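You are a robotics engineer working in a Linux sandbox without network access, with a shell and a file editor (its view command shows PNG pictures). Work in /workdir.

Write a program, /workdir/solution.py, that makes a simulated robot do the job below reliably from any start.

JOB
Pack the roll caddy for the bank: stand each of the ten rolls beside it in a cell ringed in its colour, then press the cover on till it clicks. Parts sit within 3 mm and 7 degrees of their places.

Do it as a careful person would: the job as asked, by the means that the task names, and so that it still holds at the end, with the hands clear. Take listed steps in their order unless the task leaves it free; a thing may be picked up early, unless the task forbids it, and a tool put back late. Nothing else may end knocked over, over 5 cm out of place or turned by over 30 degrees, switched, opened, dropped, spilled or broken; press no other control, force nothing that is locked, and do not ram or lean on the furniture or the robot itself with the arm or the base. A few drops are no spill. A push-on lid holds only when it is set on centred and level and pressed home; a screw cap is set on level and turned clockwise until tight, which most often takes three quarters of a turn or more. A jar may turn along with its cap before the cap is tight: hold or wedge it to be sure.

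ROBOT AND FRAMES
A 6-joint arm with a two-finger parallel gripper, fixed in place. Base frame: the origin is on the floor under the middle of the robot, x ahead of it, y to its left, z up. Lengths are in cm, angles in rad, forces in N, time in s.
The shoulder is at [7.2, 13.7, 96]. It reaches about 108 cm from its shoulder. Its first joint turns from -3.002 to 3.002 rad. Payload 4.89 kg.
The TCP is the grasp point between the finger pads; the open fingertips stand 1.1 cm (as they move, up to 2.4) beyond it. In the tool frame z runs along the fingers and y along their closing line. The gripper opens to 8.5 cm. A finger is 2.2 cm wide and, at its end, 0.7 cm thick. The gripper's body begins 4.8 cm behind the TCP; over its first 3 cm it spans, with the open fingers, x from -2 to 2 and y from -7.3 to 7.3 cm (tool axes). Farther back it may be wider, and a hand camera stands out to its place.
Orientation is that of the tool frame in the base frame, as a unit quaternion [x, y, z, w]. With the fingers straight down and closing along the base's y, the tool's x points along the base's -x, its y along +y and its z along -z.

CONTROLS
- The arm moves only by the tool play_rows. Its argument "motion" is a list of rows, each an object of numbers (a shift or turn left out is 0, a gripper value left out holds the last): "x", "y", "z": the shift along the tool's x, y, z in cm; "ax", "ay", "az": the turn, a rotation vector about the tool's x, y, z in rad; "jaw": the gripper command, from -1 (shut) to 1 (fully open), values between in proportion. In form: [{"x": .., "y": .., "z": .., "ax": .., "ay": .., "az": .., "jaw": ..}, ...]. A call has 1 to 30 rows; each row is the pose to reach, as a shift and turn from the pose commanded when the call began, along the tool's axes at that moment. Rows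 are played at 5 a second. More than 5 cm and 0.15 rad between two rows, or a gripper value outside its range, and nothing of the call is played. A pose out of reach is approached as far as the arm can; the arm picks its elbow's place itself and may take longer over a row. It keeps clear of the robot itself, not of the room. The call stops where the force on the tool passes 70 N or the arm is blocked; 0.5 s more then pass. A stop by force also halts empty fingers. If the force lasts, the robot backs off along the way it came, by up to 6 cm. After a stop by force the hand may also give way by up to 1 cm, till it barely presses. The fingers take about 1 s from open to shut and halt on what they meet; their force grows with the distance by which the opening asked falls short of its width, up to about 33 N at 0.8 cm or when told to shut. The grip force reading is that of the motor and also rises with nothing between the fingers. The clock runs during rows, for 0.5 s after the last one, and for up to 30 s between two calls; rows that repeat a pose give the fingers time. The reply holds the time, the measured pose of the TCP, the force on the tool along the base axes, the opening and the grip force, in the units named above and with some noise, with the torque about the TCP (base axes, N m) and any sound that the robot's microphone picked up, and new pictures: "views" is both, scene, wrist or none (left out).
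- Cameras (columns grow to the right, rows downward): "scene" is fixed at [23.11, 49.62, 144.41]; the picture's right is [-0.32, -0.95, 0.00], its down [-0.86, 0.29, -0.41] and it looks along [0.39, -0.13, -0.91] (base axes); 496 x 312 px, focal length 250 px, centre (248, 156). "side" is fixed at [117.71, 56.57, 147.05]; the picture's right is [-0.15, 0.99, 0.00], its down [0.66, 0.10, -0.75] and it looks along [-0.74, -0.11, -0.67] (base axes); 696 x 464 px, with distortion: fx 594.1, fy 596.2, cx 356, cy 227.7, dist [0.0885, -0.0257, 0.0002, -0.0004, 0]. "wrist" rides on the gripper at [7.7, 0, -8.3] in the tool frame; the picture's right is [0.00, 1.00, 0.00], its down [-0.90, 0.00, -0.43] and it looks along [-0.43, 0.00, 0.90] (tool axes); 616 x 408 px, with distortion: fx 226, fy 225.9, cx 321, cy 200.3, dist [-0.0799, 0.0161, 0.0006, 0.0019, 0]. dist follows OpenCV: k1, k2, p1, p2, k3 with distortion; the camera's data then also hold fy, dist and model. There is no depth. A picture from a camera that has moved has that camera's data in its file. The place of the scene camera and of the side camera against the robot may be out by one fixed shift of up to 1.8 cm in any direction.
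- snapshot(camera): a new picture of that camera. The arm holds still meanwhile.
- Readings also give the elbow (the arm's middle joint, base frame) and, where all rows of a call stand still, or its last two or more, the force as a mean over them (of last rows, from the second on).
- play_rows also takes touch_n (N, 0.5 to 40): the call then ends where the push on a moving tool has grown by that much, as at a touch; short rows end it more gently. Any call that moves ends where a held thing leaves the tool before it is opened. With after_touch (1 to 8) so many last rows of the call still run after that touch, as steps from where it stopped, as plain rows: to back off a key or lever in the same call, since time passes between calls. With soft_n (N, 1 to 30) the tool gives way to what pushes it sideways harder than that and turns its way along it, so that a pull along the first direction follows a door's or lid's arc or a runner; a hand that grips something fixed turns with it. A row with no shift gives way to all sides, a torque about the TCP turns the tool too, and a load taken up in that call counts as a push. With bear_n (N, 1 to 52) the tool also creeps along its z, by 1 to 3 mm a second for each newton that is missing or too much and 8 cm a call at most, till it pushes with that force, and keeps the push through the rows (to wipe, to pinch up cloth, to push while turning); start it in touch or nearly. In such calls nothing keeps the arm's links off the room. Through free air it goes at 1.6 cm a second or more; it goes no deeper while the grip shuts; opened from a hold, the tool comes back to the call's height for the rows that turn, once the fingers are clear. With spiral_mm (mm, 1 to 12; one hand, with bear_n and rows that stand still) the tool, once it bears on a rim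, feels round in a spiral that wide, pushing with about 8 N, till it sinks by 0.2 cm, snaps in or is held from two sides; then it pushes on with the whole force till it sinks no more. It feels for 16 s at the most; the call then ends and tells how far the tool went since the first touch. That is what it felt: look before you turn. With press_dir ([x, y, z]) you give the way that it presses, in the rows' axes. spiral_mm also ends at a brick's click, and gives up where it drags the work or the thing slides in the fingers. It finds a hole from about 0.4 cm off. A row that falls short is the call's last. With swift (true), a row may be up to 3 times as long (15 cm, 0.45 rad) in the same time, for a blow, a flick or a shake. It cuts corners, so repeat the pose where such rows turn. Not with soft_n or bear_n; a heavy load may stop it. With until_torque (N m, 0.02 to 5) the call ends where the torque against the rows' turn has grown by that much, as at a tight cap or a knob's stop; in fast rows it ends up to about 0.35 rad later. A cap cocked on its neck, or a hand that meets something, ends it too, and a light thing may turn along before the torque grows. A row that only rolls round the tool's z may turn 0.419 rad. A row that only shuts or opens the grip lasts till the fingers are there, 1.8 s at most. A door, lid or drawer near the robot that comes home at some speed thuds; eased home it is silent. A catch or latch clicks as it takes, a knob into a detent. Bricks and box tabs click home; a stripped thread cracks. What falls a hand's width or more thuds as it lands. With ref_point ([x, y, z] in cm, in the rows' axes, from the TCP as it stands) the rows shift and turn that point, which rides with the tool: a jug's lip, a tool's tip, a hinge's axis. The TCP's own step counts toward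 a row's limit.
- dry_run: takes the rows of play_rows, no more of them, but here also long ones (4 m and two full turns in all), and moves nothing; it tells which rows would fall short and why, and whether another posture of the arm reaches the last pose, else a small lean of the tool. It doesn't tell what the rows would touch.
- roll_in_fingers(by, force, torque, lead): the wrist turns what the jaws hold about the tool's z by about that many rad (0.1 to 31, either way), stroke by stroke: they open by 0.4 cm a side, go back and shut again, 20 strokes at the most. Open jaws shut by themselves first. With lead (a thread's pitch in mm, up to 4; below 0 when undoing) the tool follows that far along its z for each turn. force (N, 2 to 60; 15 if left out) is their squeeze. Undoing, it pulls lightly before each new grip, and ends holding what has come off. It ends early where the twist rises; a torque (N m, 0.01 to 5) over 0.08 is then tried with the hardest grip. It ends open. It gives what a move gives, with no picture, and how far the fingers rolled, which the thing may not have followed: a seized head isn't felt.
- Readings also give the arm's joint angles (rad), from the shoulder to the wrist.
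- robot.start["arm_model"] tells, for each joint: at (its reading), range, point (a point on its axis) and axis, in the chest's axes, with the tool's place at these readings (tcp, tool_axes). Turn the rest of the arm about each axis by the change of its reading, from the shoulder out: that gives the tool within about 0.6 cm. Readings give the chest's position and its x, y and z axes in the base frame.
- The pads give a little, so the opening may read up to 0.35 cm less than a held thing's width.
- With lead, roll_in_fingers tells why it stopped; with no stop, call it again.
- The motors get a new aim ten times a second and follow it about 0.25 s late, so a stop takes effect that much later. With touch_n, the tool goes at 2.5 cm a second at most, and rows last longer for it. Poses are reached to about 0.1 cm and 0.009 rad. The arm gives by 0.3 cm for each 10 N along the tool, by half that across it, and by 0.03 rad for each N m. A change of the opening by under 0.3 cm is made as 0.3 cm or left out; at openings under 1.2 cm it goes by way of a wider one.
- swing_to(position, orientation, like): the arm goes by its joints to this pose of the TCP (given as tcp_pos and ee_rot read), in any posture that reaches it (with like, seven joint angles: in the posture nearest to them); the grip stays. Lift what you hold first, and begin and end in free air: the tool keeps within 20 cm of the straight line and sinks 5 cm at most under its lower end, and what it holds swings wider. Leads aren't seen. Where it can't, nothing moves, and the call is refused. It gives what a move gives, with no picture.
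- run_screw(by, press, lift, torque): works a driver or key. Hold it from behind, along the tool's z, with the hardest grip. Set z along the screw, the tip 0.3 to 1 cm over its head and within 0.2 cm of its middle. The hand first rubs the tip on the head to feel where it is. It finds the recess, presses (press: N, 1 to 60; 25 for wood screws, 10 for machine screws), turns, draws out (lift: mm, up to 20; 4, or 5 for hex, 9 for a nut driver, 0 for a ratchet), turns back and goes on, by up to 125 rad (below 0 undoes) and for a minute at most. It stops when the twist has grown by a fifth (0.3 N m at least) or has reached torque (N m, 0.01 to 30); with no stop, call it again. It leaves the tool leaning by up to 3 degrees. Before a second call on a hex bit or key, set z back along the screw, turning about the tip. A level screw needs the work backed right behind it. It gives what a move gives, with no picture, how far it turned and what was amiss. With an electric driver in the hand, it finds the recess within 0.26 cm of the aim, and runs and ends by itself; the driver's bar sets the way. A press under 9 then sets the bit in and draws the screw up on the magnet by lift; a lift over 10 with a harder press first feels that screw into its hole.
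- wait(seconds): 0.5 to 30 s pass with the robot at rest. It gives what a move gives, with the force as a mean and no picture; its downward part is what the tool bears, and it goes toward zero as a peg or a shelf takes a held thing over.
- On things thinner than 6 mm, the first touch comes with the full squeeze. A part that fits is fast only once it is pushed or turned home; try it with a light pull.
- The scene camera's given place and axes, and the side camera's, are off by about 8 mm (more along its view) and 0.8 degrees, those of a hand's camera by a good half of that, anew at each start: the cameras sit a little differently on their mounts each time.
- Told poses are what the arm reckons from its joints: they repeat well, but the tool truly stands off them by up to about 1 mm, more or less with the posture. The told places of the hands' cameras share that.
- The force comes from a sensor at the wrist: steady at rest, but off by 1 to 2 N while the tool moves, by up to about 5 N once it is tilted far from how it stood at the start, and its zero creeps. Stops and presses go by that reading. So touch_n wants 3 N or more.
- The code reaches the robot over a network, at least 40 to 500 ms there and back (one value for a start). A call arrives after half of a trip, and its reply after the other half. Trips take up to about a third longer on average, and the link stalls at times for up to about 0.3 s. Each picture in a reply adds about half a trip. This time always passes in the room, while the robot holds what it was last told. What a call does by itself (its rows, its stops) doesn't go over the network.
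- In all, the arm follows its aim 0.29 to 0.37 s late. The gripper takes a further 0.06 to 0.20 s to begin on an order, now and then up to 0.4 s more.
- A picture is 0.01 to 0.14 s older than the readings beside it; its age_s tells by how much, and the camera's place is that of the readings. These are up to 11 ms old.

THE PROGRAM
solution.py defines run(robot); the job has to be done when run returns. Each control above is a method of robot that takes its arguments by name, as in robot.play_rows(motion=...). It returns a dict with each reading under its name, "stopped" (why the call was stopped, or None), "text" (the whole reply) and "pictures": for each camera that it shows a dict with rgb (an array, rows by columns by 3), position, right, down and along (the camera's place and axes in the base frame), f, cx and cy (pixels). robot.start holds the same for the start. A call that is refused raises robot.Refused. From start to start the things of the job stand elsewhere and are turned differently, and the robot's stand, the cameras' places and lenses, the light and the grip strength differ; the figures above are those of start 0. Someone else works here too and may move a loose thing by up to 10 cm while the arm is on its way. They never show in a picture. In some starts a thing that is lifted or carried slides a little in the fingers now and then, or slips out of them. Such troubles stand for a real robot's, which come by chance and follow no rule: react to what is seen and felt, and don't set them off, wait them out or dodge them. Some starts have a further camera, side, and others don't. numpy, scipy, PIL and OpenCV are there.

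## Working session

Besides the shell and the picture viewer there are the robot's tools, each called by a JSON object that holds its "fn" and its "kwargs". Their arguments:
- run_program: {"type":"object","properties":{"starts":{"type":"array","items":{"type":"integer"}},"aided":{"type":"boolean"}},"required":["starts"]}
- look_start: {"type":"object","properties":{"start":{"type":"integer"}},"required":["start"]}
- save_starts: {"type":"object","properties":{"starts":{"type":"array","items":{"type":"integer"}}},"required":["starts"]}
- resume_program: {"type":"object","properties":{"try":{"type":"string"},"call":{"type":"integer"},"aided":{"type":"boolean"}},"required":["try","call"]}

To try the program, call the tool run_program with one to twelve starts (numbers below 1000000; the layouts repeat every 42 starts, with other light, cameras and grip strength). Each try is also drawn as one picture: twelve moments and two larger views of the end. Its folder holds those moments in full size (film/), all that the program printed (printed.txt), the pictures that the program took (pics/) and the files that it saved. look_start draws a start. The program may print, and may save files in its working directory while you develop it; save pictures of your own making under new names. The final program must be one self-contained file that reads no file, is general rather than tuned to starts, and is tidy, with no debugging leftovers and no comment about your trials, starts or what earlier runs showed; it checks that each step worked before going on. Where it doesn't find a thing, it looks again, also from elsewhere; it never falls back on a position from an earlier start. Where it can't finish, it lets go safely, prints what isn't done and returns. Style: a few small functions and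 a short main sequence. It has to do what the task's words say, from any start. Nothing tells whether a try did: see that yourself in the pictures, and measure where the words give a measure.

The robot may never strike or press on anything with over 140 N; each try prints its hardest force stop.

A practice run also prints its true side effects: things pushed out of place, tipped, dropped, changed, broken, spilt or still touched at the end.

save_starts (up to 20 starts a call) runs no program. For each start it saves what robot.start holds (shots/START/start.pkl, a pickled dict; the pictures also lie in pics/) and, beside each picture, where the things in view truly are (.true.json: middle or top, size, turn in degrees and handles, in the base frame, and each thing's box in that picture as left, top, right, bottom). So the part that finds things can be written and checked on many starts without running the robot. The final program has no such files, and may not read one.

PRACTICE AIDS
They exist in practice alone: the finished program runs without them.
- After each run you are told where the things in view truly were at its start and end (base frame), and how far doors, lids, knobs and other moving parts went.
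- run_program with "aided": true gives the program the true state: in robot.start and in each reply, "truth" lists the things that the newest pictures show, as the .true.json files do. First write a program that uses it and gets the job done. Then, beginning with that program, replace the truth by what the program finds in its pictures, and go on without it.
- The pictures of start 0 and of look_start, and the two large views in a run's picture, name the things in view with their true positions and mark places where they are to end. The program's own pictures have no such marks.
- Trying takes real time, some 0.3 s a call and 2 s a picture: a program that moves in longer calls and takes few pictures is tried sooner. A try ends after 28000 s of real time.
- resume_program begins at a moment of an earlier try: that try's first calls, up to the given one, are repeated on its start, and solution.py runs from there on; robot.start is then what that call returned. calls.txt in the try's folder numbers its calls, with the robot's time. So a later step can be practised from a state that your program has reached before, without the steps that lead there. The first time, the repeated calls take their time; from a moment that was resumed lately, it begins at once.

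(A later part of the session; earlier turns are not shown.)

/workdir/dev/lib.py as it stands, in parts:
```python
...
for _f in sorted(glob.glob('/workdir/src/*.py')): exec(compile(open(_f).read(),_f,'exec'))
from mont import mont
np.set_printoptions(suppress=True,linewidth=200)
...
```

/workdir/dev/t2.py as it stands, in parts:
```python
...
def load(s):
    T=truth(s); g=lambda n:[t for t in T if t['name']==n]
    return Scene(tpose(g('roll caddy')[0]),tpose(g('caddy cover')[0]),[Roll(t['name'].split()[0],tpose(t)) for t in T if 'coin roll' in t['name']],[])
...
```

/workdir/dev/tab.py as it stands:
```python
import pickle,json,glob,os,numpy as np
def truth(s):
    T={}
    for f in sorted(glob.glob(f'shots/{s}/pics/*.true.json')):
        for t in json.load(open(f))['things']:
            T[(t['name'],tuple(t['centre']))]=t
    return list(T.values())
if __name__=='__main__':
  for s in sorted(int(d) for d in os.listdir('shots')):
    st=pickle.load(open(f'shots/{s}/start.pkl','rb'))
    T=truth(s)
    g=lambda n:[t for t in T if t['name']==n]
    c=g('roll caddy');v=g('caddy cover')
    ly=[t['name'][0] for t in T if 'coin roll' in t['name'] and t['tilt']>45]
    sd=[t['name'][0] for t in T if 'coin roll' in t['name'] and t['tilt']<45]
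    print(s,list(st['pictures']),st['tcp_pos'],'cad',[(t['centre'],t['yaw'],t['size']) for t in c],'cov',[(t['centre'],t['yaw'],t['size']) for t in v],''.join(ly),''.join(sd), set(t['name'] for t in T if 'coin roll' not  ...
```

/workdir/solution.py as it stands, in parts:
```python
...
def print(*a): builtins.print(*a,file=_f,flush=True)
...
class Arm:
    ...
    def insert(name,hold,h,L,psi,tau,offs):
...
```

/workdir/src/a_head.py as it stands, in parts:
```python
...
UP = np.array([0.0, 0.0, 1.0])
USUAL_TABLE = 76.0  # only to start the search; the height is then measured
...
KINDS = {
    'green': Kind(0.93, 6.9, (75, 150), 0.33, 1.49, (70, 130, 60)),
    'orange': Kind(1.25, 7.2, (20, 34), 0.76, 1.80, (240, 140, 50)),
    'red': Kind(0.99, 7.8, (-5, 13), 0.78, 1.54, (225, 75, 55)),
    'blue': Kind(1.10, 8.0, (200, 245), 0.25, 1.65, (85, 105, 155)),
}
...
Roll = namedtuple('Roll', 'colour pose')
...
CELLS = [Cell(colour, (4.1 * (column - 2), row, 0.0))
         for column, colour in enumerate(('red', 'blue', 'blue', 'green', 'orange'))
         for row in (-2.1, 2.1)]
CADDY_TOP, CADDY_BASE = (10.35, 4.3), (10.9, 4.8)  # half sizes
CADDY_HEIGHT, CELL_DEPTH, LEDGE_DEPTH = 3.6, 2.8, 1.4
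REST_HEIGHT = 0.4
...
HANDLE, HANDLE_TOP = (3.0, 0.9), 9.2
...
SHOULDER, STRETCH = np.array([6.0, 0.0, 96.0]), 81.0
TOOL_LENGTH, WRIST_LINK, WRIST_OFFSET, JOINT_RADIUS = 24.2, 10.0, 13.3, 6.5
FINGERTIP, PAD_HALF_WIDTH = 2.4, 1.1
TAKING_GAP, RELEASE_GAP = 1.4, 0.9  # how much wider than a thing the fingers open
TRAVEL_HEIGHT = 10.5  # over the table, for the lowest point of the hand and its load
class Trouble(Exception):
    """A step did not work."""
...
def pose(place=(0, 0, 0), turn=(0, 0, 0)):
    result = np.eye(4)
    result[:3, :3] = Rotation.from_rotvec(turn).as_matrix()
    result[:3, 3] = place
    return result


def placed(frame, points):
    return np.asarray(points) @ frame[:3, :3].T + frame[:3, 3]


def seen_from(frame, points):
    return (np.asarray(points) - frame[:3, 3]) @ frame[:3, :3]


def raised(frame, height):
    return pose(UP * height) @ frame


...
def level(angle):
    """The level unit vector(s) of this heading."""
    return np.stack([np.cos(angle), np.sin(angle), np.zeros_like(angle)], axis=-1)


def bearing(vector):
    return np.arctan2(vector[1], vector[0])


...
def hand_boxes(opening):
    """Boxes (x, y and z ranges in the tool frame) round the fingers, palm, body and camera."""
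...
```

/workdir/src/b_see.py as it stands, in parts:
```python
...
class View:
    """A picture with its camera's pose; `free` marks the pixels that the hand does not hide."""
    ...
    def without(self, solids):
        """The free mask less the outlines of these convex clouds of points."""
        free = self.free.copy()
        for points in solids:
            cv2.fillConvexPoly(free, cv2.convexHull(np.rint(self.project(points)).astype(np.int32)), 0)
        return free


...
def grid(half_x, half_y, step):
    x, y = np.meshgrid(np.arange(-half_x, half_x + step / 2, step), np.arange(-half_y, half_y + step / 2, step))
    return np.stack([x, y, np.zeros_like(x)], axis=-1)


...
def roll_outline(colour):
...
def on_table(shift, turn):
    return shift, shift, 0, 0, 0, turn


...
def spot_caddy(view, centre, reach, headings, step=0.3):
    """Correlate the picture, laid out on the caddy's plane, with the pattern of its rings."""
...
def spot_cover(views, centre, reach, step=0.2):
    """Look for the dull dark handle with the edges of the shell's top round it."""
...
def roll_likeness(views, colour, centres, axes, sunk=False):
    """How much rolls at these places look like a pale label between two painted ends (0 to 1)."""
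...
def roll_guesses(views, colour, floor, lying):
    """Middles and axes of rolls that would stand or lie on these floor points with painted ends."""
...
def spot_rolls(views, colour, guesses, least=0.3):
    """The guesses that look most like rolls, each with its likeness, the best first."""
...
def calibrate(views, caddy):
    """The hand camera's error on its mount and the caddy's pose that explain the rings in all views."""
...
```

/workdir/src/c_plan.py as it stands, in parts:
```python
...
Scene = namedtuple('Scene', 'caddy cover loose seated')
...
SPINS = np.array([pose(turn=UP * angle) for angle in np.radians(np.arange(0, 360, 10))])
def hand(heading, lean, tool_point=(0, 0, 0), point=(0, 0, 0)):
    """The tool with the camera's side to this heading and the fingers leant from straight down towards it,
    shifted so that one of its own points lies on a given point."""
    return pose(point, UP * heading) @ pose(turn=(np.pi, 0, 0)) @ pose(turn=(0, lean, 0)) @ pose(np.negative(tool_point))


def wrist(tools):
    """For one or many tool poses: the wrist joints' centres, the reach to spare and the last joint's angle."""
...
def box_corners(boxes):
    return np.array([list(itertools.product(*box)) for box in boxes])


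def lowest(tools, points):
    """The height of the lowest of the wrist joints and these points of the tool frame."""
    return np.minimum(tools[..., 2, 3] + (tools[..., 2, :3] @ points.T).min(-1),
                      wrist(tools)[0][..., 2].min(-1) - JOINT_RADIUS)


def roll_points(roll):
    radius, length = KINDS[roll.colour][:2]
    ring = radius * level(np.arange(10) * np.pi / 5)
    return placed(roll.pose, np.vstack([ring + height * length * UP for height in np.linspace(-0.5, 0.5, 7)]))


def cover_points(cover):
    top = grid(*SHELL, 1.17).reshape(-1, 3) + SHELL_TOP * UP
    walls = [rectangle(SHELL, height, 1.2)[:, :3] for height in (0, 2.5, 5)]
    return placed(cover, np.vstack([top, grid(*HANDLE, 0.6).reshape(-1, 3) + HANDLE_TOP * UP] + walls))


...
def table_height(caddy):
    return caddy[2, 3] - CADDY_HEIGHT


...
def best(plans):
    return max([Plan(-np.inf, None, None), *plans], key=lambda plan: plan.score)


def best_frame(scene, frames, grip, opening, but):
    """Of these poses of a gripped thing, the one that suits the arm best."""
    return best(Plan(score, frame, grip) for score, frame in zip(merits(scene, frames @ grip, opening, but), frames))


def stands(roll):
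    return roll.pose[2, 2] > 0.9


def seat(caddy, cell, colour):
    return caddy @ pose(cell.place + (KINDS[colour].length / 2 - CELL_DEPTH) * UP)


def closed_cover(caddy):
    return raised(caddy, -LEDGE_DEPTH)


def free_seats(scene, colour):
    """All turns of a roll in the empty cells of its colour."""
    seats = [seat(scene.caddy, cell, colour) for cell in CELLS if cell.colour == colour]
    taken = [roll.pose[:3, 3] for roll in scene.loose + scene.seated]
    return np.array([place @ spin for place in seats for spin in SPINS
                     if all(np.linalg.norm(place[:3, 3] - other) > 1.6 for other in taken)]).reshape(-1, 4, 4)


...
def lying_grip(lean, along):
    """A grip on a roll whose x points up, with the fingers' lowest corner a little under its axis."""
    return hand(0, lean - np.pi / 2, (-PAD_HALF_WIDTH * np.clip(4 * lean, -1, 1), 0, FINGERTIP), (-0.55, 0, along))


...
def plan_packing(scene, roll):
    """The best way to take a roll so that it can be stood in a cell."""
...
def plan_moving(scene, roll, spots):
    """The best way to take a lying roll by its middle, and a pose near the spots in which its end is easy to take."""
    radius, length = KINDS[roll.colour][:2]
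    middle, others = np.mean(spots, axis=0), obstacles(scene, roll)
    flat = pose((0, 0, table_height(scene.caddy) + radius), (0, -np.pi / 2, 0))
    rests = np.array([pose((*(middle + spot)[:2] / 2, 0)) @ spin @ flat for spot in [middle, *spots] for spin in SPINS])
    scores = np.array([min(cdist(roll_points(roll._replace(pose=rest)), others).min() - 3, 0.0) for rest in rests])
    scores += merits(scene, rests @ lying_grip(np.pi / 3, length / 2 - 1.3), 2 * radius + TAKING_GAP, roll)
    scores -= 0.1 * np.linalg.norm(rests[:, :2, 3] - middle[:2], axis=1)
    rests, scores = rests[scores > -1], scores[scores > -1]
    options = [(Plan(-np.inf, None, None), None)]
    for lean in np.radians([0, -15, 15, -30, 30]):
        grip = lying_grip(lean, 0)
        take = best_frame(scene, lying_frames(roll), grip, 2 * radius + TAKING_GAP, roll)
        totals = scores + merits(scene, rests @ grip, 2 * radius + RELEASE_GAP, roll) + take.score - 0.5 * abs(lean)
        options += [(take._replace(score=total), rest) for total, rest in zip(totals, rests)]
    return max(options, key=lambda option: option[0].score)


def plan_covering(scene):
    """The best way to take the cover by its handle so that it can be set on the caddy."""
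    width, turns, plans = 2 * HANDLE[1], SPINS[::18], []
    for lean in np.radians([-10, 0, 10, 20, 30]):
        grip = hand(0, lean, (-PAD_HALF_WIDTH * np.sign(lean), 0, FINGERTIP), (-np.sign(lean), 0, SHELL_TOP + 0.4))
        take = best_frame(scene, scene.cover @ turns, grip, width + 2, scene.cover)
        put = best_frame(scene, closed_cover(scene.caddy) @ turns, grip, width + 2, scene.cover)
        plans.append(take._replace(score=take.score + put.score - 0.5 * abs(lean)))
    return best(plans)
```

```bash
cd /workdir; python - <<'E'
s=open('src/c_plan.py').read()
s=s.replace('''    for lean in np.radians([0, -15, 15, -30, 30]):
        grip = lying_grip(lean, 0)
''','''    for lean, tip in np.radians(list(itertools.product((0, -15, 15, -30, 30), (0, -7, 7)))):
        grip = pose(turn=UP * tip) @ lying_grip(lean, 0)
''')
s=s.replace("+ take.score - 0.5 * abs(lean)\n        options","+ take.score\n        totals -= 0.5 * abs(lean) + 3 * abs(tip)\n        options")
s=s.replace("(-0.55, 0, along)","(-0.52, 0, along)")
open('src/c_plan.py','w').write(s)
E
python dev/t2.py 15 17 41 0
cat > src/d_arm.py <<'E'
# ---------------------------------------------------------------- moving

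def camera_heading(tool):
    """The heading of the camera's side, counted so that the last joint can turn from any one to any other."""
    heading = bearing(np.cross(UP, tool[:3, 1]))
    usual = bearing(tool[:3, 3] - SHOULDER) + np.pi - wrist(tool)[2]
    return usual + (heading - usual + np.pi) % (2 * np.pi) - np.pi


def within_reach(tool):
    while wrist(tool)[1] < -0.2:
        tool = pose(-0.3 * level(bearing(tool[:3, 3] - SHOULDER))) @ tool
    return tool


def straight(start, goal, step):
    """Poses along the straight line to the goal, ending with a pause there."""
    turn = Rotation.from_matrix(goal[:3, :3] @ start[:3, :3].T).as_rotvec()
    shift = goal[:3, 3] - start[:3, 3]
    count = int(max(np.linalg.norm(shift) / step, np.linalg.norm(turn) / 0.1)) + 1
    return [pose(start[:3, 3] + share * shift, share * turn) @ pose(-start[:3, 3]) @ start
            for share in np.arange(1, count + 1) / count] + [goal]


class Arm:
    """The robot, with the table's height, the hand camera's error on its mount and the points of what it carries."""

    def __init__(self, robot):
        self.robot, self.state = robot, robot.start
        self.table, self.mount, self.load = USUAL_TABLE, np.eye(4), np.zeros((0, 3))

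    @property
    def tool(self):
        return pose(self.state['tcp_pos'], Rotation.from_quat(self.state['ee_rot']).as_rotvec())

    def play(self, poses, opening=None, **options):
        """Go through these poses; tell why the arm stopped short, if it did."""
        for first in range(0, len(poses), 20):
            steps = np.linalg.inv(self.tool) @ poses[first:first + 20]
            values = np.hstack([steps[:, :3, 3], Rotation.from_matrix(steps[:, :3, :3]).as_rotvec()])
            jaw = {} if opening is None else {'jaw': opening / 4.25 - 1}
            rows = [dict(zip(('x', 'y', 'z', 'ax', 'ay', 'az'), row), **jaw) for row in values.tolist()]
            self.state = self.robot.play_rows(motion=rows, **options)
            if len(self.load) and self.state['opening'] < 1.0:
                self.load = self.load[:0]
                raise Trouble('the load slipped out of the fingers')
            if self.state['stopped']:
                return self.state['stopped']

    def above(self, tool):
        """This pose, raised as far as is needed to pass over the things on the table."""
        points = np.vstack([box_corners(hand_boxes(4.0)).reshape(-1, 3), self.load])
        return raised(tool, max(self.table + TRAVEL_HEIGHT - lowest(tool, points), 0))

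    def travel(self, goal, opening=None):
        """Rise clear, then carry the wrist straight to its place over the goal."""
        start, goal = self.above(self.tool), within_reach(self.above(goal))
        if start[2, 3] > self.tool[2, 3] + 0.5:
            self.glide(straight(self.tool, within_reach(start), 2.0))
        swing = camera_heading(goal) - camera_heading(start)
        tilt = Rotation.from_matrix((pose(turn=UP * swing) @ start)[:3, :3].T @ goal[:3, :3]).as_rotvec()
        back = np.array([0, 0, -TOOL_LENGTH])
        path = []
        for share in np.linspace(0, 1, 200):
            tool = pose(turn=UP * swing * share) @ start @ pose(turn=tilt * share)
            hub = (1 - share) * placed(start, back) + share * placed(goal, back)
            tool[:2, 3] += (hub - placed(tool, back))[:2]
            tool[2, 3] += share * (goal[2, 3] - start[2, 3])
            path.append(within_reach(self.above(tool)))
        shifts = np.linalg.norm(np.diff(np.array(path)[:, :3, 3], axis=0), axis=1)
        rows = np.cumsum(np.maximum(shifts / 3.5, (abs(swing) + np.linalg.norm(tilt)) / 200 / 0.12))
        self.glide([path[index + 1] for index in np.flatnonzero(np.diff(np.floor(rows)))] + [goal, goal], opening)

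    def glide(self, poses, opening=None):
        stopped = self.play(poses, opening)
        if stopped:
            raise Trouble('the arm was ' + stopped)

    def lower(self, goal, step=0.4):
        """Go down to the goal, or to a touch on the way; tell how far above the goal the tool ended."""
        self.play(straight(self.tool, goal, step), touch_n=4)
        return self.tool[2, 3] - goal[2, 3]

    def bear(self, force, **options):
        """Push straight down with this force."""
        self.play([self.tool] * 6, bear_n=force, press_dir=(-self.tool[2, :3]).tolist(), **options)

    def open(self, opening):
        self.load = self.load[:0]
        self.play([self.tool], opening)

    def look(self):
        view = View(self.robot.snapshot(camera='wrist')['pictures']['wrist'])
        view.pose = view.told @ self.mount
        view.free = view.without(placed(self.tool, box_corners(hand_boxes(self.state['opening'])[:9])))
        return view

    def look_at(self, point, distance, heading, slant):
        """Take a picture with the point above the fingers, looking this far from straight down, away from the heading."""
        tool = hand(heading, 0.26 - slant, CAMERA, point + distance * (np.cos(slant) * UP + np.sin(slant) * level(heading)))
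        self.travel(tool, None if len(self.load) else 8.5)
        return self.look()
E
cat > src/e_job.py <<'E'
# ---------------------------------------------------------------- finding the things

def find_caddy(arm):
    """Find the caddy and learn from it how the hand camera sits; look round the room if it is not where it seemed."""
    def sightings():
        yield [View(picture) for picture in arm.robot.start['pictures'].values()]
        for heading in np.radians([45, 0, 90, -45]):
            yield [arm.look_at(80 * level(heading) + USUAL_TABLE * UP, 45, heading + np.pi, 0.5)]

    for views in sightings():
        score, caddy = max((spot_caddy(view, (35, 0, USUAL_TABLE + CADDY_HEIGHT), 110, np.radians(range(0, 360, 6)), 0.4)
                            for view in views), key=lambda found: found[0])
        if score > 0.4:
            inward = bearing(caddy[:3, 3]) + np.pi
            views = [arm.look_at(caddy[:3, 3], distance, inward + turn, slant)
                     for distance, turn, slant in ((23, -2.2, -0.1), (24, -1.2, 0.2), (28, 0, 0.7), (24, 1.3, 0.3))]
            try:
                arm.mount, caddy = calibrate(views, caddy)
            except Trouble:
                continue
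            arm.table = table_height(caddy)
            return caddy
    raise Trouble('the caddy was not found')


def best_fit(views, outline, guesses, spread, **options):
    return max((fit(views, outline, guess, spread, **options) for guess in guesses), key=lambda found: found.support)


def find_rolls(views, caddy, colour):
    """The rolls of this colour that are in their cells, and the likeliest places of the others."""
    radius, length = KINDS[colour][:2]
    seats = np.array([seat(caddy, cell, colour) for cell in CELLS])
    sunk = roll_likeness(views, colour, seats[:, :3, 3], seats[:, :3, 2], sunk=True)
    note('sunk', colour, np.round(sunk, 2))
    inside = [(cell.colour == colour, Roll(colour, place)) for cell, place, score in zip(CELLS, seats, sunk) if score > 0.2]
    floor = grid(50, 50, 0.3).reshape(-1, 3) + caddy[:3, 3] - CADDY_HEIGHT * UP
    floor = floor[(abs(seen_from(caddy, floor)[:, :2]) > CADDY_BASE).any(1)]
    guesses = [roll_guesses(views, colour, floor, False), roll_guesses(views, colour, floor + REST_HEIGHT / 2 * UP, True)]
    found = []
    for likeness, roll in spot_rolls(views, colour, guesses, 0.12)[:8]:
        exact = fit(views, roll_outline(colour), roll.pose, on_table(0.2, 0) if stands(roll) else (0.2, 0.2, 0.2, 0, 0, 0.05))
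        found.append((likeness, exact.support, roll._replace(pose=exact.pose)))
    note('found', colour, found)
    found.sort(key=lambda item: -item[0] * item[1])
    seated = [roll for right, roll in inside if right]
    missing = sum(cell.colour == colour for cell in CELLS) - len(seated)
    loose = [roll for right, roll in inside if not right] + [roll for likeness, support, roll in found if likeness * support > 0.08]
    return seated, loose[:missing]


def survey(arm, scene, turn):
    """Look over the table from three places and find the caddy, the cover and the rolls."""
    inward = bearing(scene.caddy[:3, 3]) + np.pi
    middle = scene.caddy[:3, 3] + 5 * level(inward)
    views = [arm.look_at(middle + side * level(inward + np.pi / 2), 27, inward + turn, 0.45) for side in (20, 0, -22)]
    _, spotted = spot_caddy(views[1], scene.caddy[:3, 3], 28, bearing(scene.caddy[:3, 0]) + np.radians(range(-45, 46, 3)))
    caddy = best_fit(views, caddy_outline, [scene.caddy, spotted], on_table(0.3, 0.02),
                     hiding=[roll_points(roll) for roll in scene.seated])
    note('caddy', caddy)
    if caddy.support < 0.4:
        raise Trouble('the caddy is not clear in the pictures')
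    _, spotted = spot_cover(views, raised(caddy.pose, -CADDY_HEIGHT)[:3, 3], 35)
    cover = fit(views, cover_outline, spotted, on_table(0.3, 0.04))
    note('cover', cover)
    if cover.support < 0.35:
        raise Trouble('the cover is not clear in the pictures')
    seated, loose = zip(*(find_rolls(views, caddy.pose, colour) for colour in KINDS))
    return Scene(caddy.pose, cover.pose, sum(loose, []), sum(seated, []))


# ---------------------------------------------------------------- handling

# What the hand needs to know of a roll or the cover.
Part = namedtuple('Part', 'name outline points width gap')
COVER = Part('cover', cover_outline, cover_points(np.eye(4)), 2 * HANDLE[1], 2.0)


def roll_part(colour):
    return Part(colour + ' roll', roll_outline(colour), roll_points(Roll(colour, np.eye(4))), 2 * KINDS[colour].radius, TAKING_GAP)


def take(arm, part, plan, turn_doubt):
    """Check the part's place from close by and grip it; return the grip as it turned out."""
    arm.travel(plan.thing @ plan.grip, part.width + part.gap)
    found = fit([arm.look()], part.outline, plan.thing, on_table(0.2, turn_doubt))
    note('take', part.name, found, plan.thing)
    if found.support < 0.45:
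        raise Trouble(f'the {part.name} is not where it was seen')
    goal = found.pose @ plan.grip
    arm.travel(goal)
    if arm.lower(goal) > 0.35:
        raise Trouble(f'the fingers met something over the {part.name}')
    arm.play([arm.tool], 0)
    note('gripped', arm.state['opening'], arm.state['grasp_force'])
    if not -0.4 < arm.state['opening'] - part.width < 0.25:
        raise Trouble(f'the fingers missed the {part.name}')
    grip = plan.grip @ pose(seen_from(goal, arm.tool[:3, 3]) * (1, 0, 1))
    arm.load = seen_from(grip, part.points)
    return grip


def check_grip(arm, view, part, grip):
    """The grip that the picture shows, which differs if the part has slid or swung between the pads."""
    held, pads = arm.tool @ np.linalg.inv(grip), arm.tool @ pose((0, 0, 1.6))
    steady = fit([view], part.outline, held, (0.03, 0.03, 0.03, 0.004, 0.004, 0.004), pads)
    swung = [pads @ pose(turn=(0, angle, 0)) @ np.linalg.inv(pads) @ held for angle in np.arange(-0.6, 0.61, 0.15)]
    slid = best_fit([view], part.outline, swung, (0.4, 0.03, 0.4, 0.004, 0.06, 0.004), pivot=pads)
    note('grip', part.name, steady, slid, held)
    found = slid if slid.support > steady.support + 0.08 else steady
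    if found.support > 0.3:
        grip = np.linalg.inv(found.pose) @ arm.tool
        arm.load = seen_from(grip, part.points)
    return grip


def line_up(arm, scene, part, grip, places, but):
    """Hover over the best of these places at the caddy; return the grip and the place as seen from there."""
    put = best_frame(scene, places, grip, part.width + RELEASE_GAP, but)
    if put.score == -np.inf:
        raise Trouble(f'there is no room to set the {part.name} in place')
    arm.travel(put.thing @ grip)
    view = arm.look()
    grip = check_grip(arm, view, part, grip)
    hiding = [roll_points(roll) for roll in scene.seated] + ([] if part is COVER else [placed(arm.tool, arm.load)])
    caddy = fit([view], caddy_outline, scene.caddy, (0.2, 0.2, 0.08, 0.002, 0.002, 0.01), hiding=hiding)
    note('lineup', caddy, scene.caddy)
    if caddy.support < 0.45:
        raise Trouble('the caddy is not where it was seen')
    seen = caddy.pose @ np.linalg.inv(scene.caddy) @ put.thing
    return grip, pose(seen[:3, 3], UP * bearing(seen[:3, 0]))


def slide_in(arm, goal, depth):
    """Lower the load by its last `depth` into place, feeling for the way in if it lands on the edge."""
    arm.travel(goal)
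    if arm.lower(raised(goal, depth + 0.6)) < 0.3:
        arm.lower(raised(goal, -0.3), 0.2)
    note('lowered', np.round(arm.tool[:3, 3] - goal[:3, 3], 2), arm.state['contact_force'])
    if 0.45 < arm.tool[2, 3] - goal[2, 3] < depth + 1.5:
        arm.bear(6, spiral_mm=4)
        note('SPIRAL', np.round(arm.tool[:3, 3] - goal[:3, 3], 2), arm.state['contact_force'], arm.state['stopped'])
    return arm.tool[2, 3] - goal[2, 3] < depth / 2


def set_down(arm, part, grip, place):
    arm.travel(place @ grip)
    arm.lower(raised(place @ grip, 0.6))
    arm.lower(raised(place @ grip, -1.0), 0.15)
    arm.open(part.width + RELEASE_GAP)


def pack_roll(arm, scene, roll, plan):
    part = roll_part(roll.colour)
    grip = take(arm, part, plan, 0 if stands(roll) else 0.03)
    try:
        for _ in range(3):
            grip, place = line_up(arm, scene, part, grip, free_seats(scene, roll.colour), roll)
            if slide_in(arm, place @ grip, CELL_DEPTH):
                return arm.open(part.width + RELEASE_GAP)
        raise Trouble(f'the {part.name} does not go into its cell')
    finally:
        if len(arm.load):
            set_down(arm, part, grip, plan.thing)


def handle_next_roll(arm, scene, spots):
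    """Pack one roll, the standing and short ones first; if none can be stood up from where it lies, move one."""
    rolls = sorted(scene.loose, key=lambda roll: (not stands(roll), KINDS[roll.colour].length))
    for roll in rolls:
        plan = plan_packing(scene, roll)
        if plan.score > -np.inf:
            return pack_roll(arm, scene, roll, plan)
    for roll in itertools.filterfalse(stands, rolls):
        plan, rest = plan_moving(scene, roll, spots)
        if plan.score > -np.inf:
            part = roll_part(roll.colour)
            return set_down(arm, part, take(arm, part, plan, 0.03), rest)
    raise Trouble('no roll was found that the hand can take')


def fit_cover(arm, scene):
    plan = plan_covering(scene)
    if plan.score == -np.inf:
        raise Trouble('the hand cannot get at the cover')
    grip = take(arm, COVER, plan, 0.02)
    try:
        for _ in range(4):
            grip, place = line_up(arm, scene, COVER, grip, closed_cover(scene.caddy) @ SPINS[::18], scene.cover)
            if slide_in(arm, place @ grip, LEDGE_DEPTH):
                for force in (26, 34, 42):
                    arm.bear(force)
                    note('press', force, np.round(arm.tool[:3, 3] - (place @ grip)[:3, 3], 2), arm.state['contact_force'], 'heard' in arm.state['text'])
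                    if 'snap' in arm.state['text']:
                        return arm.open(COVER.width + COVER.gap)
        raise Trouble('the cover does not click on')
    finally:
        if len(arm.load):
            set_down(arm, COVER, grip, plan.thing)


def run(robot):
    arm = Arm(robot)
    scene, spots, failures = Scene(find_caddy(arm), None, [], []), [], 0
    while failures < 6:
        try:
            scene = survey(arm, scene, (0, -0.7, 0.7)[failures % 3])
            spots = spots or [roll.pose[:3, 3] for roll in scene.loose if stands(roll)]
            if len(scene.seated) < len(CELLS):
                handle_next_roll(arm, scene, spots)
            else:
                fit_cover(arm, scene)
                break
        except Trouble as trouble:
            print(trouble)
            note('TROUBLE', trouble)
            failures += 1
            if not len(arm.load) and arm.state['opening'] < 3.5:
                arm.open(3.6)
    arm.travel(raised(arm.tool, 10))
E
sed -i 's/^FINGERTIP, PAD_HALF_WIDTH = 2.4, 1.1/FINGERTIP, PAD_HALF_WIDTH, CAMERA = 2.4, 1.1, (7.7, 0.0, -8.3)/' src/a_head.py
cat > dev/debug.py <<'E'


# ---- development only
import pickle, time
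_out = open('out.txt', 'w'); _log = []; _now = {'truth': [], 'arm': None, 'all': {}}
np.set_printoptions(suppress=True, linewidth=250)
def _err(T, name=None):
    c = T[:3, 3].copy(); best = None
    for t in _now['truth'] or []:
        if name and name not in t['name']: continue
        p = np.array(t['centre'], float)
        if t['name'] == 'roll caddy': p[2] += 1.8
        if t['name'] == 'caddy cover': c = placed(T, (0, 0, 4.6))
        d = c - p; c = T[:3, 3].copy()
        if best is None or np.linalg.norm(d) < np.linalg.norm(best): best = d
    return '' if best is None else 'e' + str(np.round(best, 2))
def _fmt(a):
    if isinstance(a, Fit): return 'S%.2f%s' % (a.support, _fmt(a.pose))
    if isinstance(a, Roll): return ('|' if stands(a) else '-') + _fmt(a.pose)
    if isinstance(a, np.ndarray) and a.shape == (4, 4): return str(np.round(a[:3, 3], 2)) + _err(a)
    if isinstance(a, (list, tuple)): return '(' + ' '.join(map(_fmt, a)) + ')'
    if isinstance(a, (float, np.floating)): return '%.2f' % a
    return str(a)
def note(*a):
    _out.write('%.0f v%d c%d ' % (_now['arm'].state['clock'], len(_log) - 1, _now.get('calls', 0)) + ' '.join(map(_fmt, a)) + '\n'); _out.flush()
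    if _log: _log[-1]['notes'].append(a if a[0] != 'TROUBLE' else (a[0], str(a[1])))
def _plain(a):
    if isinstance(a, Fit): return ('Fit', a.pose, a.support)
    if isinstance(a, (list, tuple)): return [_plain(x) for x in a]
    return a
class _Robot:
    def __init__(s, r): s.r = r; s.start = r.start; s.Refused = r.Refused
    def play_rows(s, **k):
        _now['calls'] = _now.get('calls', 0) + 1
        r = s.r.play_rows(**k)
        extra = [l for l in r['text'].split('\n') if l.startswith('heard')]
        if extra or (r['stopped'] and 'changed by as much' not in r['stopped']): note('REPLY', r['stopped'], extra, r['tcp_pos'], r['opening'])
        return r
    def snapshot(s, **k):
        _now['calls'] = _now.get('calls', 0) + 1
        r = s.r.snapshot(**k); a = _now['arm']; _now['truth'] = r.get('truth')
        _log.append(dict(pic=r['pictures'][k['camera']], truth=r.get('truth'), mount=a.mount, load=a.load, notes=[],
                         state={n: a.state[n] for n in ('tcp_pos', 'ee_rot', 'opening', 'clock', 'joint angles')}))
        return r
_run, _init = run, Arm.__init__
def _new(self, robot): _init(self, robot); _now['arm'] = self
Arm.__init__ = _new
def run(robot):
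    t0 = time.time()
    try: _run(_Robot(robot))
    finally:
        note('END', time.time() - t0)
        for e in _log: e['notes'] = _plain(e['notes'])
        pickle.dump(_log, open('log.pkl', 'wb'))
E
cat > build.sh <<'E'
#!/bin/bash
cd /workdir
for f in src/*.py; do cat $f; echo; echo; done > /tmp/all.py
if [ "$1" = final ]; then python dev/strip.py /tmp/all.py > solution.py; else cat /tmp/all.py dev/debug.py > solution.py; fi
python -m py_compile solution.py && wc -l solution.py
E
chmod +x build.sh; sed -i 's/^from mont import mont/from mont import mont\ndef note(*a): pass/' dev/lib.py; ./build.sh
python - <<'E'
import sys; sys.path.insert(0,'/workdir/dev')
from lib import *
for h in (60,100,180,270,350,380):
  for l in (0,1,-.5):
    T=hand(np.radians(h),l,point=(50,55,90)); print(h,l,round(np.degrees(camera_heading(T))),np.round(wrist(T)[2],2),end='; ')
E
```

```text
15 1s  MOVE 133/  0>330/ -0 2.9 b 330/ 60>135/-30 1.9 MOVE 133/  0>330/  0 2.1 b 330/ 55>225/-35 1.6 NOCOVER
17 1s  MOVE 298/  0>340/ -0 2.1 b 340/ 60>235/-30 1.7 NOCOVER
41 2s  MOVE 149/  0>330/ -0 2.9 b 330/ 55>195/-35 2.3 MOVE 149/  0>330/ -0 2.9 b 330/ 55>265/-35 2.2 MOVE 149/  0>330/ -0 2.8 b 330/ 60>145/-30 1.8 MOVE 149/  0>330/ -0 3.0 b 330/ 60>235/-30 1.7 cover 139/ -0 2.3
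0 1s  MOVE 137/  0>350/  0 3.1 b 350/ 60>305/-30 1.7 cover 146/ 30 1.9
997 solution.py
60 0 60 2.8; 60 1 60 2.87; 60 -0.5 60 2.88; 100 0 100 2.1; 100 1 100 1.98; 100 -0.5 100 2.3; 180 0 180 0.71; 180 1 180 0.32; 180 -0.5 180 0.76; 270 0 270 -0.86; 270 1 270 -0.41; 270 -0.5 270 -0.95; 350 0 350 -2.26; 350 1 350 -2.27; 350 -0.5 350 -2.44; 380 0 380 -2.78; 380 1 380 -2.86; 380 -0.5 380 -2.87; 
```

```bash
cd /workdir; python - <<'E'
s=open('src/c_plan.py').read()
a=s.index('def plan_covering')
s=s[:a]+'''def plan_covering(scene):
    """The best way to take the cover by the ends of its handle so that it can be set on the caddy."""
    opening, turns, plans = 2 * HANDLE[0] + TAKING_GAP, SPINS[::18], []
    for lean in np.radians([0, -10, -20, -30, 20, 35]):
        grip = hand(np.pi / 2, lean, (0, 0, 1.0), (0, 0, SHELL_TOP + 1.5 + 0.8 * abs(lean)))
        take = best_frame(scene, scene.cover @ turns, grip, opening, scene.cover)
        put = best_frame(scene, closed_cover(scene.caddy) @ turns, grip, opening, scene.cover)
        plans.append(take._replace(score=take.score + put.score - 0.5 * abs(lean)))
    return best(plans)
'''
open('src/c_plan.py','w').write(s)
s=open('src/e_job.py').read()
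s=s.replace("'name outline points width gap'","'name outline points width'").replace("2 * HANDLE[1], 2.0)","2 * HANDLE[0])").replace(".radius, TAKING_GAP)",".radius)")
s=s.replace("part.width + part.gap","part.width + TAKING_GAP").replace("COVER.width + COVER.gap","COVER.width + TAKING_GAP")
open('src/e_job.py','w').write(s)
E
python dev/t2.py 15 17 0 1 11; ./build.sh
```

```text
15 1s  MOVE 133/  0>330/ -0 2.9 b 330/ 60>135/-30 1.9 MOVE 133/  0>330/  0 2.1 b 330/ 55>225/-35 1.6 cover 225/-10 2.7
17 1s  MOVE 298/  0>340/ -0 2.1 b 340/ 60>235/-30 1.7 cover 225/-10 2.7
0 1s  MOVE 137/  0>350/  0 3.1 b 350/ 60>305/-30 1.7 cover 236/-10 2.7
1 2s  cover 229/  0 2.8
11 1s  cover 226/-10 2.7
997 solution.py
```

{"fn": "run_program", "kwargs": {"starts": [1], "aided": true}}

```text
start 1: the program crashed; ended at 293 s after 118 calls; force stops 0; side effects: none; picture: runs/009_start1/film.png
truly, at the start (base frame, cm): roll caddy middle [44.4, 64.4, 77.8], turned -44.0 degrees; red coin roll middle [21.9, 75.8, 79.9], turned -16.0 degrees; red coin roll middle [28.0, 75.7, 79.9], turned -19.0 degrees; blue coin roll middle [56.9, 52.2, 77.5], turned -130.0 degrees; blue coin roll middle [54.1, 48.9, 77.5], turned -130.0 degrees; blue coin roll middle [51.3, 45.5, 77.5], turned -130.0 degrees; blue coin roll middle [48.4, 42.1, 77.5], turned -130.0 degrees; green coin roll middle [18.1, 84.5, 79.4], turned -57.0 degrees; green coin roll middle [32.5, 73.8, 79.4], turned 29.0 degrees; orange coin roll middle [19.7, 63.1, 79.6], turned 99.0 degrees; orange coin roll middle [29.7, 82.9, 79.6], turned -55.0 degrees; caddy cover middle [34.8, 56.3, 80.6], turned -41.0 degrees; roll rest middle [52.7, 47.2, 76.4], turned -40.0 degrees; nickel middle [47.6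, 76.8, 76.5], turned 55.0 degrees; nickel middle [45.7, 78.7, 76.5], turned 5.0 degrees; nickel middle [43.8, 80.6, 76.5], turned -45.0 degrees
truly, at the end (base frame, cm): roll caddy middle [44.4, 64.3, 77.8], turned -45.0 degrees; red coin roll middle [21.9, 75.8, 79.9], turned -16.0 degrees; red coin roll middle [28.7, 76.3, 77.0], turned -28.0 degrees; blue coin roll middle [56.9, 52.2, 77.5], turned -130.0 degrees; blue coin roll middle [54.1, 48.9, 77.5], turned -130.0 degrees; blue coin roll middle [51.3, 45.5, 77.5], turned -130.0 degrees; blue coin roll middle [48.4, 42.1, 77.5], turned -130.0 degrees; green coin roll middle [45.9, 59.9, 80.2], turned -83.0 degrees; green coin roll middle [48.8, 62.9, 80.2], turned 45.0 degrees; orange coin roll middle [51.7, 59.9, 80.4], turned 27.0 degrees; orange coin roll middle [48.8, 57.0, 80.4], turned -141.0 degrees; caddy cover middle [34.8, 56.3, 80.6], turned -41.0 degrees; nickel middle [43.8, 80.6, 76.5], turned -45.0 degrees; nickel middle [45.7, 78.7, 76.5], turned 5.0 degrees; coin tray middle [47.0, 79.6, 77.3], turned -45.0 degrees; nickel middle [45.8, 82.6, 76.5], turned 105.0 degrees
Traceback (most recent call last):
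  File "solution.py", line 993, in run
    try: _run(_Robot(robot))
         ~~~~^^^^^^^^^^^^^^^
  File "solution.py", line 931, in run
    handle_next_roll(arm, scene, spots)
    ~~~~~~~~~~~~~~~~^^^^^^^^^^^^^^^^^^^
  File "solution.py", line 894, in handle_next_roll
    return pack_roll(arm, scene, roll, plan)
  File "solution.py", line 880, in pack_roll
    if slide_in(arm, place @ grip, CELL_DEPTH):
       ~~~~~~~~^^^^^^^^^^^^^^^^^^^^^^^^^^^^^^^
  File "solution.py", line 858, in slide_in
    if arm.lower(raised(goal, depth + 0.6)) < 0.3:
       ~~~~~~~~~^^^^^^^^^^^^^^^^^^^^^^^^^^^
  File "solution.py", line 698, in lower
    self.play(straight(self.tool, goal, step), touch_n=4)
    ~~~~~~~~~^^^^^^^^^^^^^^^^^^^^^^^^^^^^^^^^^^^^^^^^^^^^
  File "solution.py", line 660, in play
    self.state = self.robot.play_rows(motion=rows, **options)
                 ~~~~~~~~~~~~~~~~~~~~^^^^^^^^^^^^^^^^^^^^^^^^
  File "solution.py", line 978, in play_rows
    r = s.r.play_rows(**k)
Refused: row 1 steps farther than a row can; nothing moved
```

```bash
cd /workdir; grep -v -E ' (sunk|found) ' runs/009_start1/out.txt | cut -c1-250; grep -E ' (sunk|found) ' runs/009_start1/out.txt | sed -n '1,8p;33,40p' | cut -c1-420
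```

```text
36 v6 c14 caddy S0.91[44.43 64.42 79.55]e[ 0.03  0.02 -0.05]
36 v6 c14 cover S0.65[34.83 56.36 75.95]e[ 0.03  0.06 -0.05]
44 v7 c16 take green roll S0.74[32.49 73.77 79.4 ]e[-0.01 -0.03  0.  ] [32.51 73.82 79.4 ]e[0.01 0.02 0.  ]
51 v7 c19 gripped 1.87 43.00
56 v8 c22 grip green roll S0.80[48.85 63.04 89.8 ]e[-0.05 -0.06  0.  ] S0.82[48.89 63.08 89.71]e[-0.01 -0.02 -0.09] [48.85 63.05 89.81]e[-0.05 -0.05  0.01]
56 v8 c22 lineup S1.00[44.45 64.4  79.61]e[ 0.05 -0.    0.01] [44.43 64.42 79.55]e[ 0.03  0.02 -0.05]
67 v8 c25 lowered [ 0.02 -0.04 -0.04] (-0.50 0.10 0.90)
77 v11 c33 caddy S0.89[44.41 64.43 79.55]e[ 0.01  0.03 -0.05]
77 v11 c33 cover S0.63[34.81 56.37 75.95]e[ 0.01  0.07 -0.05]
86 v12 c35 take green roll S0.71[18.05 84.48 79.4 ]e[-0.05 -0.02  0.  ] [18.07 84.52 79.4 ]e[-0.03  0.02  0.  ]
92 v12 c38 gripped 1.93 42.50
98 v13 c41 grip green roll S0.76[45.78 59.94 89.91]e[-0.02 -0.06  0.01] S0.83[45.67 59.82 90.24]e[-0.13 -0.18  0.34] [45.76 59.93 89.9 ]e[-0.04 -0.07  0.  ]
98 v13 c41 lineup S0.97[44.44 64.43 79.6 ]e[ 0.04  0.03 -0.  ] [44.41 64.43 79.55]e[ 0.01  0.03 -0.05]
108 v13 c44 lowered [-0.   -0.05 -0.04] (0.10 0.40 0.50)
119 v16 c52 caddy S0.85[44.44 64.45 79.55]e[ 0.04  0.05 -0.05]
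119 v16 c52 cover S0.63[34.83 56.38 75.95]e[ 0.03  0.08 -0.05]
128 v17 c54 take orange roll S0.66[29.67 82.83 79.55]e[-0.03 -0.07 -0.05] [29.7  82.93 79.55]e[-0.    0.03 -0.05]
135 v17 c57 gripped 2.56 42.40
140 v18 c60 grip orange roll S0.65[48.83 57.24 90.14]e[ 0.03  0.04 -0.06] S0.82[49.84 57.18 90.91]e[ 1.04 -0.02  0.71] [48.84 57.26 90.13]e[ 0.04  0.06 -0.07]
140 v18 c60 lineup S0.91[44.47 64.4  79.61]e[ 0.07 -0.    0.01] [44.44 64.45 79.55]e[ 0.04  0.05 -0.05]
148 v18 c63 lowered [0.01 0.01 3.01] (-0.10 -0.20 -0.90)
166 v18 c64 SPIRAL [0.2  0.26 2.52] (-1.30 0.60 3.80) None
169 v19 c67 grip orange roll S0.72[48.92 57.23 90.04]e[ 1.62 -0.37 -0.06] S0.88[47.32 57.62 90.44]e[0.02 0.02 0.34] [48.79 57.26 90.04]e[ 1.49 -0.34 -0.06]
169 v19 c67 lineup S1.00[44.45 64.42 79.58]e[ 0.05  0.02 -0.02] [44.44 64.45 79.55]e[ 0.04  0.05 -0.05]
178 v19 c70 lowered [ 0.03 -0.05  3.05] (-0.10 -0.20 -1.50)
178 v19 c71 REPLY stopped in row 6: it sank and bears again, or is held from two sides; the commanded pose is now the measured one () (48.69 57.17 84.34) 2.56
183 v19 c71 SPIRAL [-0.14 -0.04  0.3 ] (0.20 -0.10 -1.20) stopped in row 6: it sank and bears again, or is held from two sides; the commanded pose is now the measured one
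194 v22 c79 caddy S0.87[44.42 64.42 79.55]e[ 0.02  0.02 -0.05]
194 v22 c79 cover S0.65[34.81 56.35 75.95]e[ 0.01  0.05 -0.05]
203 v23 c81 take orange roll S0.75[19.68 63.09 79.55]e[-0.02 -0.01 -0.05] [19.63 63.16 79.55]e[-0.07  0.06 -0.05]
210 v23 c84 gripped 2.56 43.10
215 v24 c87 grip orange roll S0.77[51.77 60.15 90.07]e[-0.03  0.05 -0.03] S0.88[51.64 60.13 90.31]e[-0.16  0.03  0.21] [51.76 60.15 90.05]e[-0.04  0.05 -0.05]
215 v24 c87 lineup S0.98[44.47 64.44 79.61]e[0.07 0.04 0.01] [44.42 64.42 79.55]e[ 0.02  0.02 -0.05]
225 v24 c90 lowered [-0.05 -0.02  0.85] (-1.00 0.00 -2.00)
243 v24 c91 SPIRAL [-0.56 -0.07  0.25] (7.90 -7.70 4.20) None
255 v27 c99 caddy S0.88[44.44 64.3  79.55]e[ 0.04  0.   -0.05]
255 v27 c99 cover S0.65[34.82 56.36 75.95]e[ 0.02  0.06 -0.05]
262 v28 c101 take red roll S0.76[27.95 75.75 79.85]e[-0.05  0.05 -0.05] [28.   75.81 79.85]e[-0.    0.11 -0.05]
269 v28 c104 gripped 2.03 43.20
273 v29 c107 grip red roll S0.64[40.13 71.57 90.33]e[-0.07 -0.03 -0.07] S0.79[40.91 72.72 90.7 ]e[0.71 1.12 0.3 ] [40.1  71.55 90.31]e[-0.1  -0.05 -0.09]
273 v29 c107 lineup S0.97[44.42 64.3  79.58]e[ 0.02 -0.   -0.02] [44.44 64.3  79.55]e[ 0.04  0.   -0.05]
292 v29 c118 END 220.93
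36 v6 c14 sunk green [0.   0.01 0.   0.   0.   0.   0.   0.   0.   0.03]
36 v6 c14 found green ((0.51 0.69 |[18.09 84.51 79.4 ]e[-0.01  0.01  0.  ]) (0.45 0.81 |[32.51 73.82 79.4 ]e[0.01 0.02 0.  ]) (0.34 0.31 -[44.45 78.96 76.7 ]e[-1.25  0.26  0.2 ]) (0.33 0.25 -[46.46 81.79 76.97]e[-0.54  2.19 -0.33]) (0.32 0.35 |[ 54.78 113.68  79.4 ]e[10.98 33.08  2.9 ]) (0.13 0.26 |[43.71 72.14 79.4 ]e[-3.89 -4.66  2.9 ]) (0.12 0.23 -[52.12 78.18 76.99]e[4.52 1.38 0.49]))
36 v6 c14 sunk orange [-0.    0.01  0.   -0.    0.    0.   -0.    0.    0.    0.  ]
36 v6 c14 found orange ((0.77 0.78 |[29.71 82.89 79.55]e[ 0.01 -0.01 -0.05]) (0.30 0.71 |[19.66 63.15 79.55]e[-0.04  0.05 -0.05]) (0.17 0.14 -[61.15 37.51 77.51]e[ 9.85 -7.99  0.01]) (0.12 0.40 -[ 60.3 111.1  77.6]e[13.3 31.5  0.3]) (0.12 0.29 -[ 60.31 103.93  77.43]e[13.31 24.33  0.13]))
36 v6 c14 sunk red [0. 0. 0. 0. 0. 0. 0. 0. 0. 0.]
36 v6 c14 found red ((0.66 0.81 |[27.99 75.79 79.85]e[-0.01  0.09 -0.05]) (0.58 0.76 |[21.9  75.72 79.85]e[-0.   -0.08 -0.05]) (0.25 0.35 -[87.23 77.74 77.3 ]e[39.63  0.94  0.8 ]) (0.24 0.27 |[67.27 74.54 79.85]e[19.67 -2.26  3.35]) (0.14 0.25 -[24.52 80.15 77.12]e[ 2.62  4.35 -2.78]) (0.14 0.34 -[84.28 74.94 77.15]e[27.38 22.74 -0.35]))
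36 v6 c14 sunk blue [0. 0. 0. 0. 0. 0. 0. 0. 0. 0.]
36 v6 c14 found blue ((0.88 0.90 -[54.04 48.85 77.38]e[-0.06 -0.05 -0.12]) (0.88 0.82 -[51.23 45.49 77.4 ]e[-0.07 -0.01 -0.1 ]) (0.87 0.81 -[48.39 42.13 77.41]e[-0.01  0.03 -0.09]) (0.79 0.87 -[56.9  52.23 77.38]e[-0.    0.03 -0.12]) (0.33 0.23 |[83.43 73.82 79.95]e[26.53 21.62  2.45]) (0.30 0.33 |[63.48 78.76 79.95]e[15.88  1.96  3.45]) (0.24 0.31 -[95.8  83.66 76.91]e[48.2   6.86  0.41]) (0.20 0.22 |[86.93 70.19 79
255 v27 c99 sunk green [0.   0.03 0.   0.   0.   0.   0.8  0.8  0.   0.  ]
255 v27 c99 found green ((0.36 0.27 |[ 54.96 113.85  79.4 ]e[11.16 33.25  2.9 ]) (0.35 0.34 -[44.5  78.82 76.64]e[-1.2   0.12  0.14]) (0.31 0.29 -[46.27 81.72 76.98]e[-0.73  2.12 -0.32]) (0.18 0.16 -[53.91 64.5  77.05]e[ 2.21  4.6  -3.35]) (0.15 0.25 -[48.79 70.78 77.29]e[ 1.19 -6.02  0.79]) (0.14 0.22 |[43.68 71.97 79.4 ]e[-3.92 -4.83  2.9 ]))
255 v27 c99 sunk orange [0.   0.01 0.   0.   0.   0.   0.   0.   0.9  0.56]
255 v27 c99 found orange ((0.22 0.11 -[61.53 37.77 77.42]e[10.23 -7.73 -0.08]) (0.15 0.39 -[ 57.83 105.25  77.22]e[10.83 25.65 -0.08]) (0.13 0.41 -[ 60.07 110.92  77.53]e[13.07 31.32  0.23]) (0.13 0.29 -[49.71 57.26 77.35]e[ 0.91  0.26 -3.05]) (0.12 0.34 -[52.65 60.73 77.47]e[ 0.95  0.83 -2.93]))
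255 v27 c99 sunk red [0. 0. 0. 0. 0. 0. 0. 0. 0. 0.]
255 v27 c99 found red ((0.71 0.82 |[28.   75.81 79.85]e[-0.    0.11 -0.05]) (0.66 0.78 |[21.89 75.77 79.85]e[-0.01 -0.03 -0.05]) (0.26 0.28 |[67.4  74.61 79.85]e[19.8  -2.19  3.35]) (0.18 0.40 -[87.45 77.96 77.26]e[39.85  1.16  0.76]) (0.13 0.20 -[24.36 80.36 77.02]e[ 2.46  4.56 -2.88]))
255 v27 c99 sunk blue [0. 0. 0. 0. 0. 0. 0. 0. 0. 0.]
255 v27 c99 found blue ((0.89 0.83 -[48.4  42.12 77.42]e[ 0.    0.02 -0.08]) (0.85 0.89 -[54.06 48.85 77.4 ]e[-0.04 -0.05 -0.1 ]) (0.84 0.86 -[51.24 45.49 77.4 ]e[-0.06 -0.01 -0.1 ]) (0.79 0.83 -[56.9  52.25 77.38]e[ 0.    0.05 -0.12]) (0.33 0.14 |[83.03 73.66 79.95]e[26.13 21.46  2.45]) (0.29 0.33 |[63.45 78.72 79.95]e[15.85  1.92  3.45]) (0.23 0.28 -[95.82 83.64 77.07]e[48.22  6.84  0.57]) (0.18 0.14 |[86.68 70.2  
```

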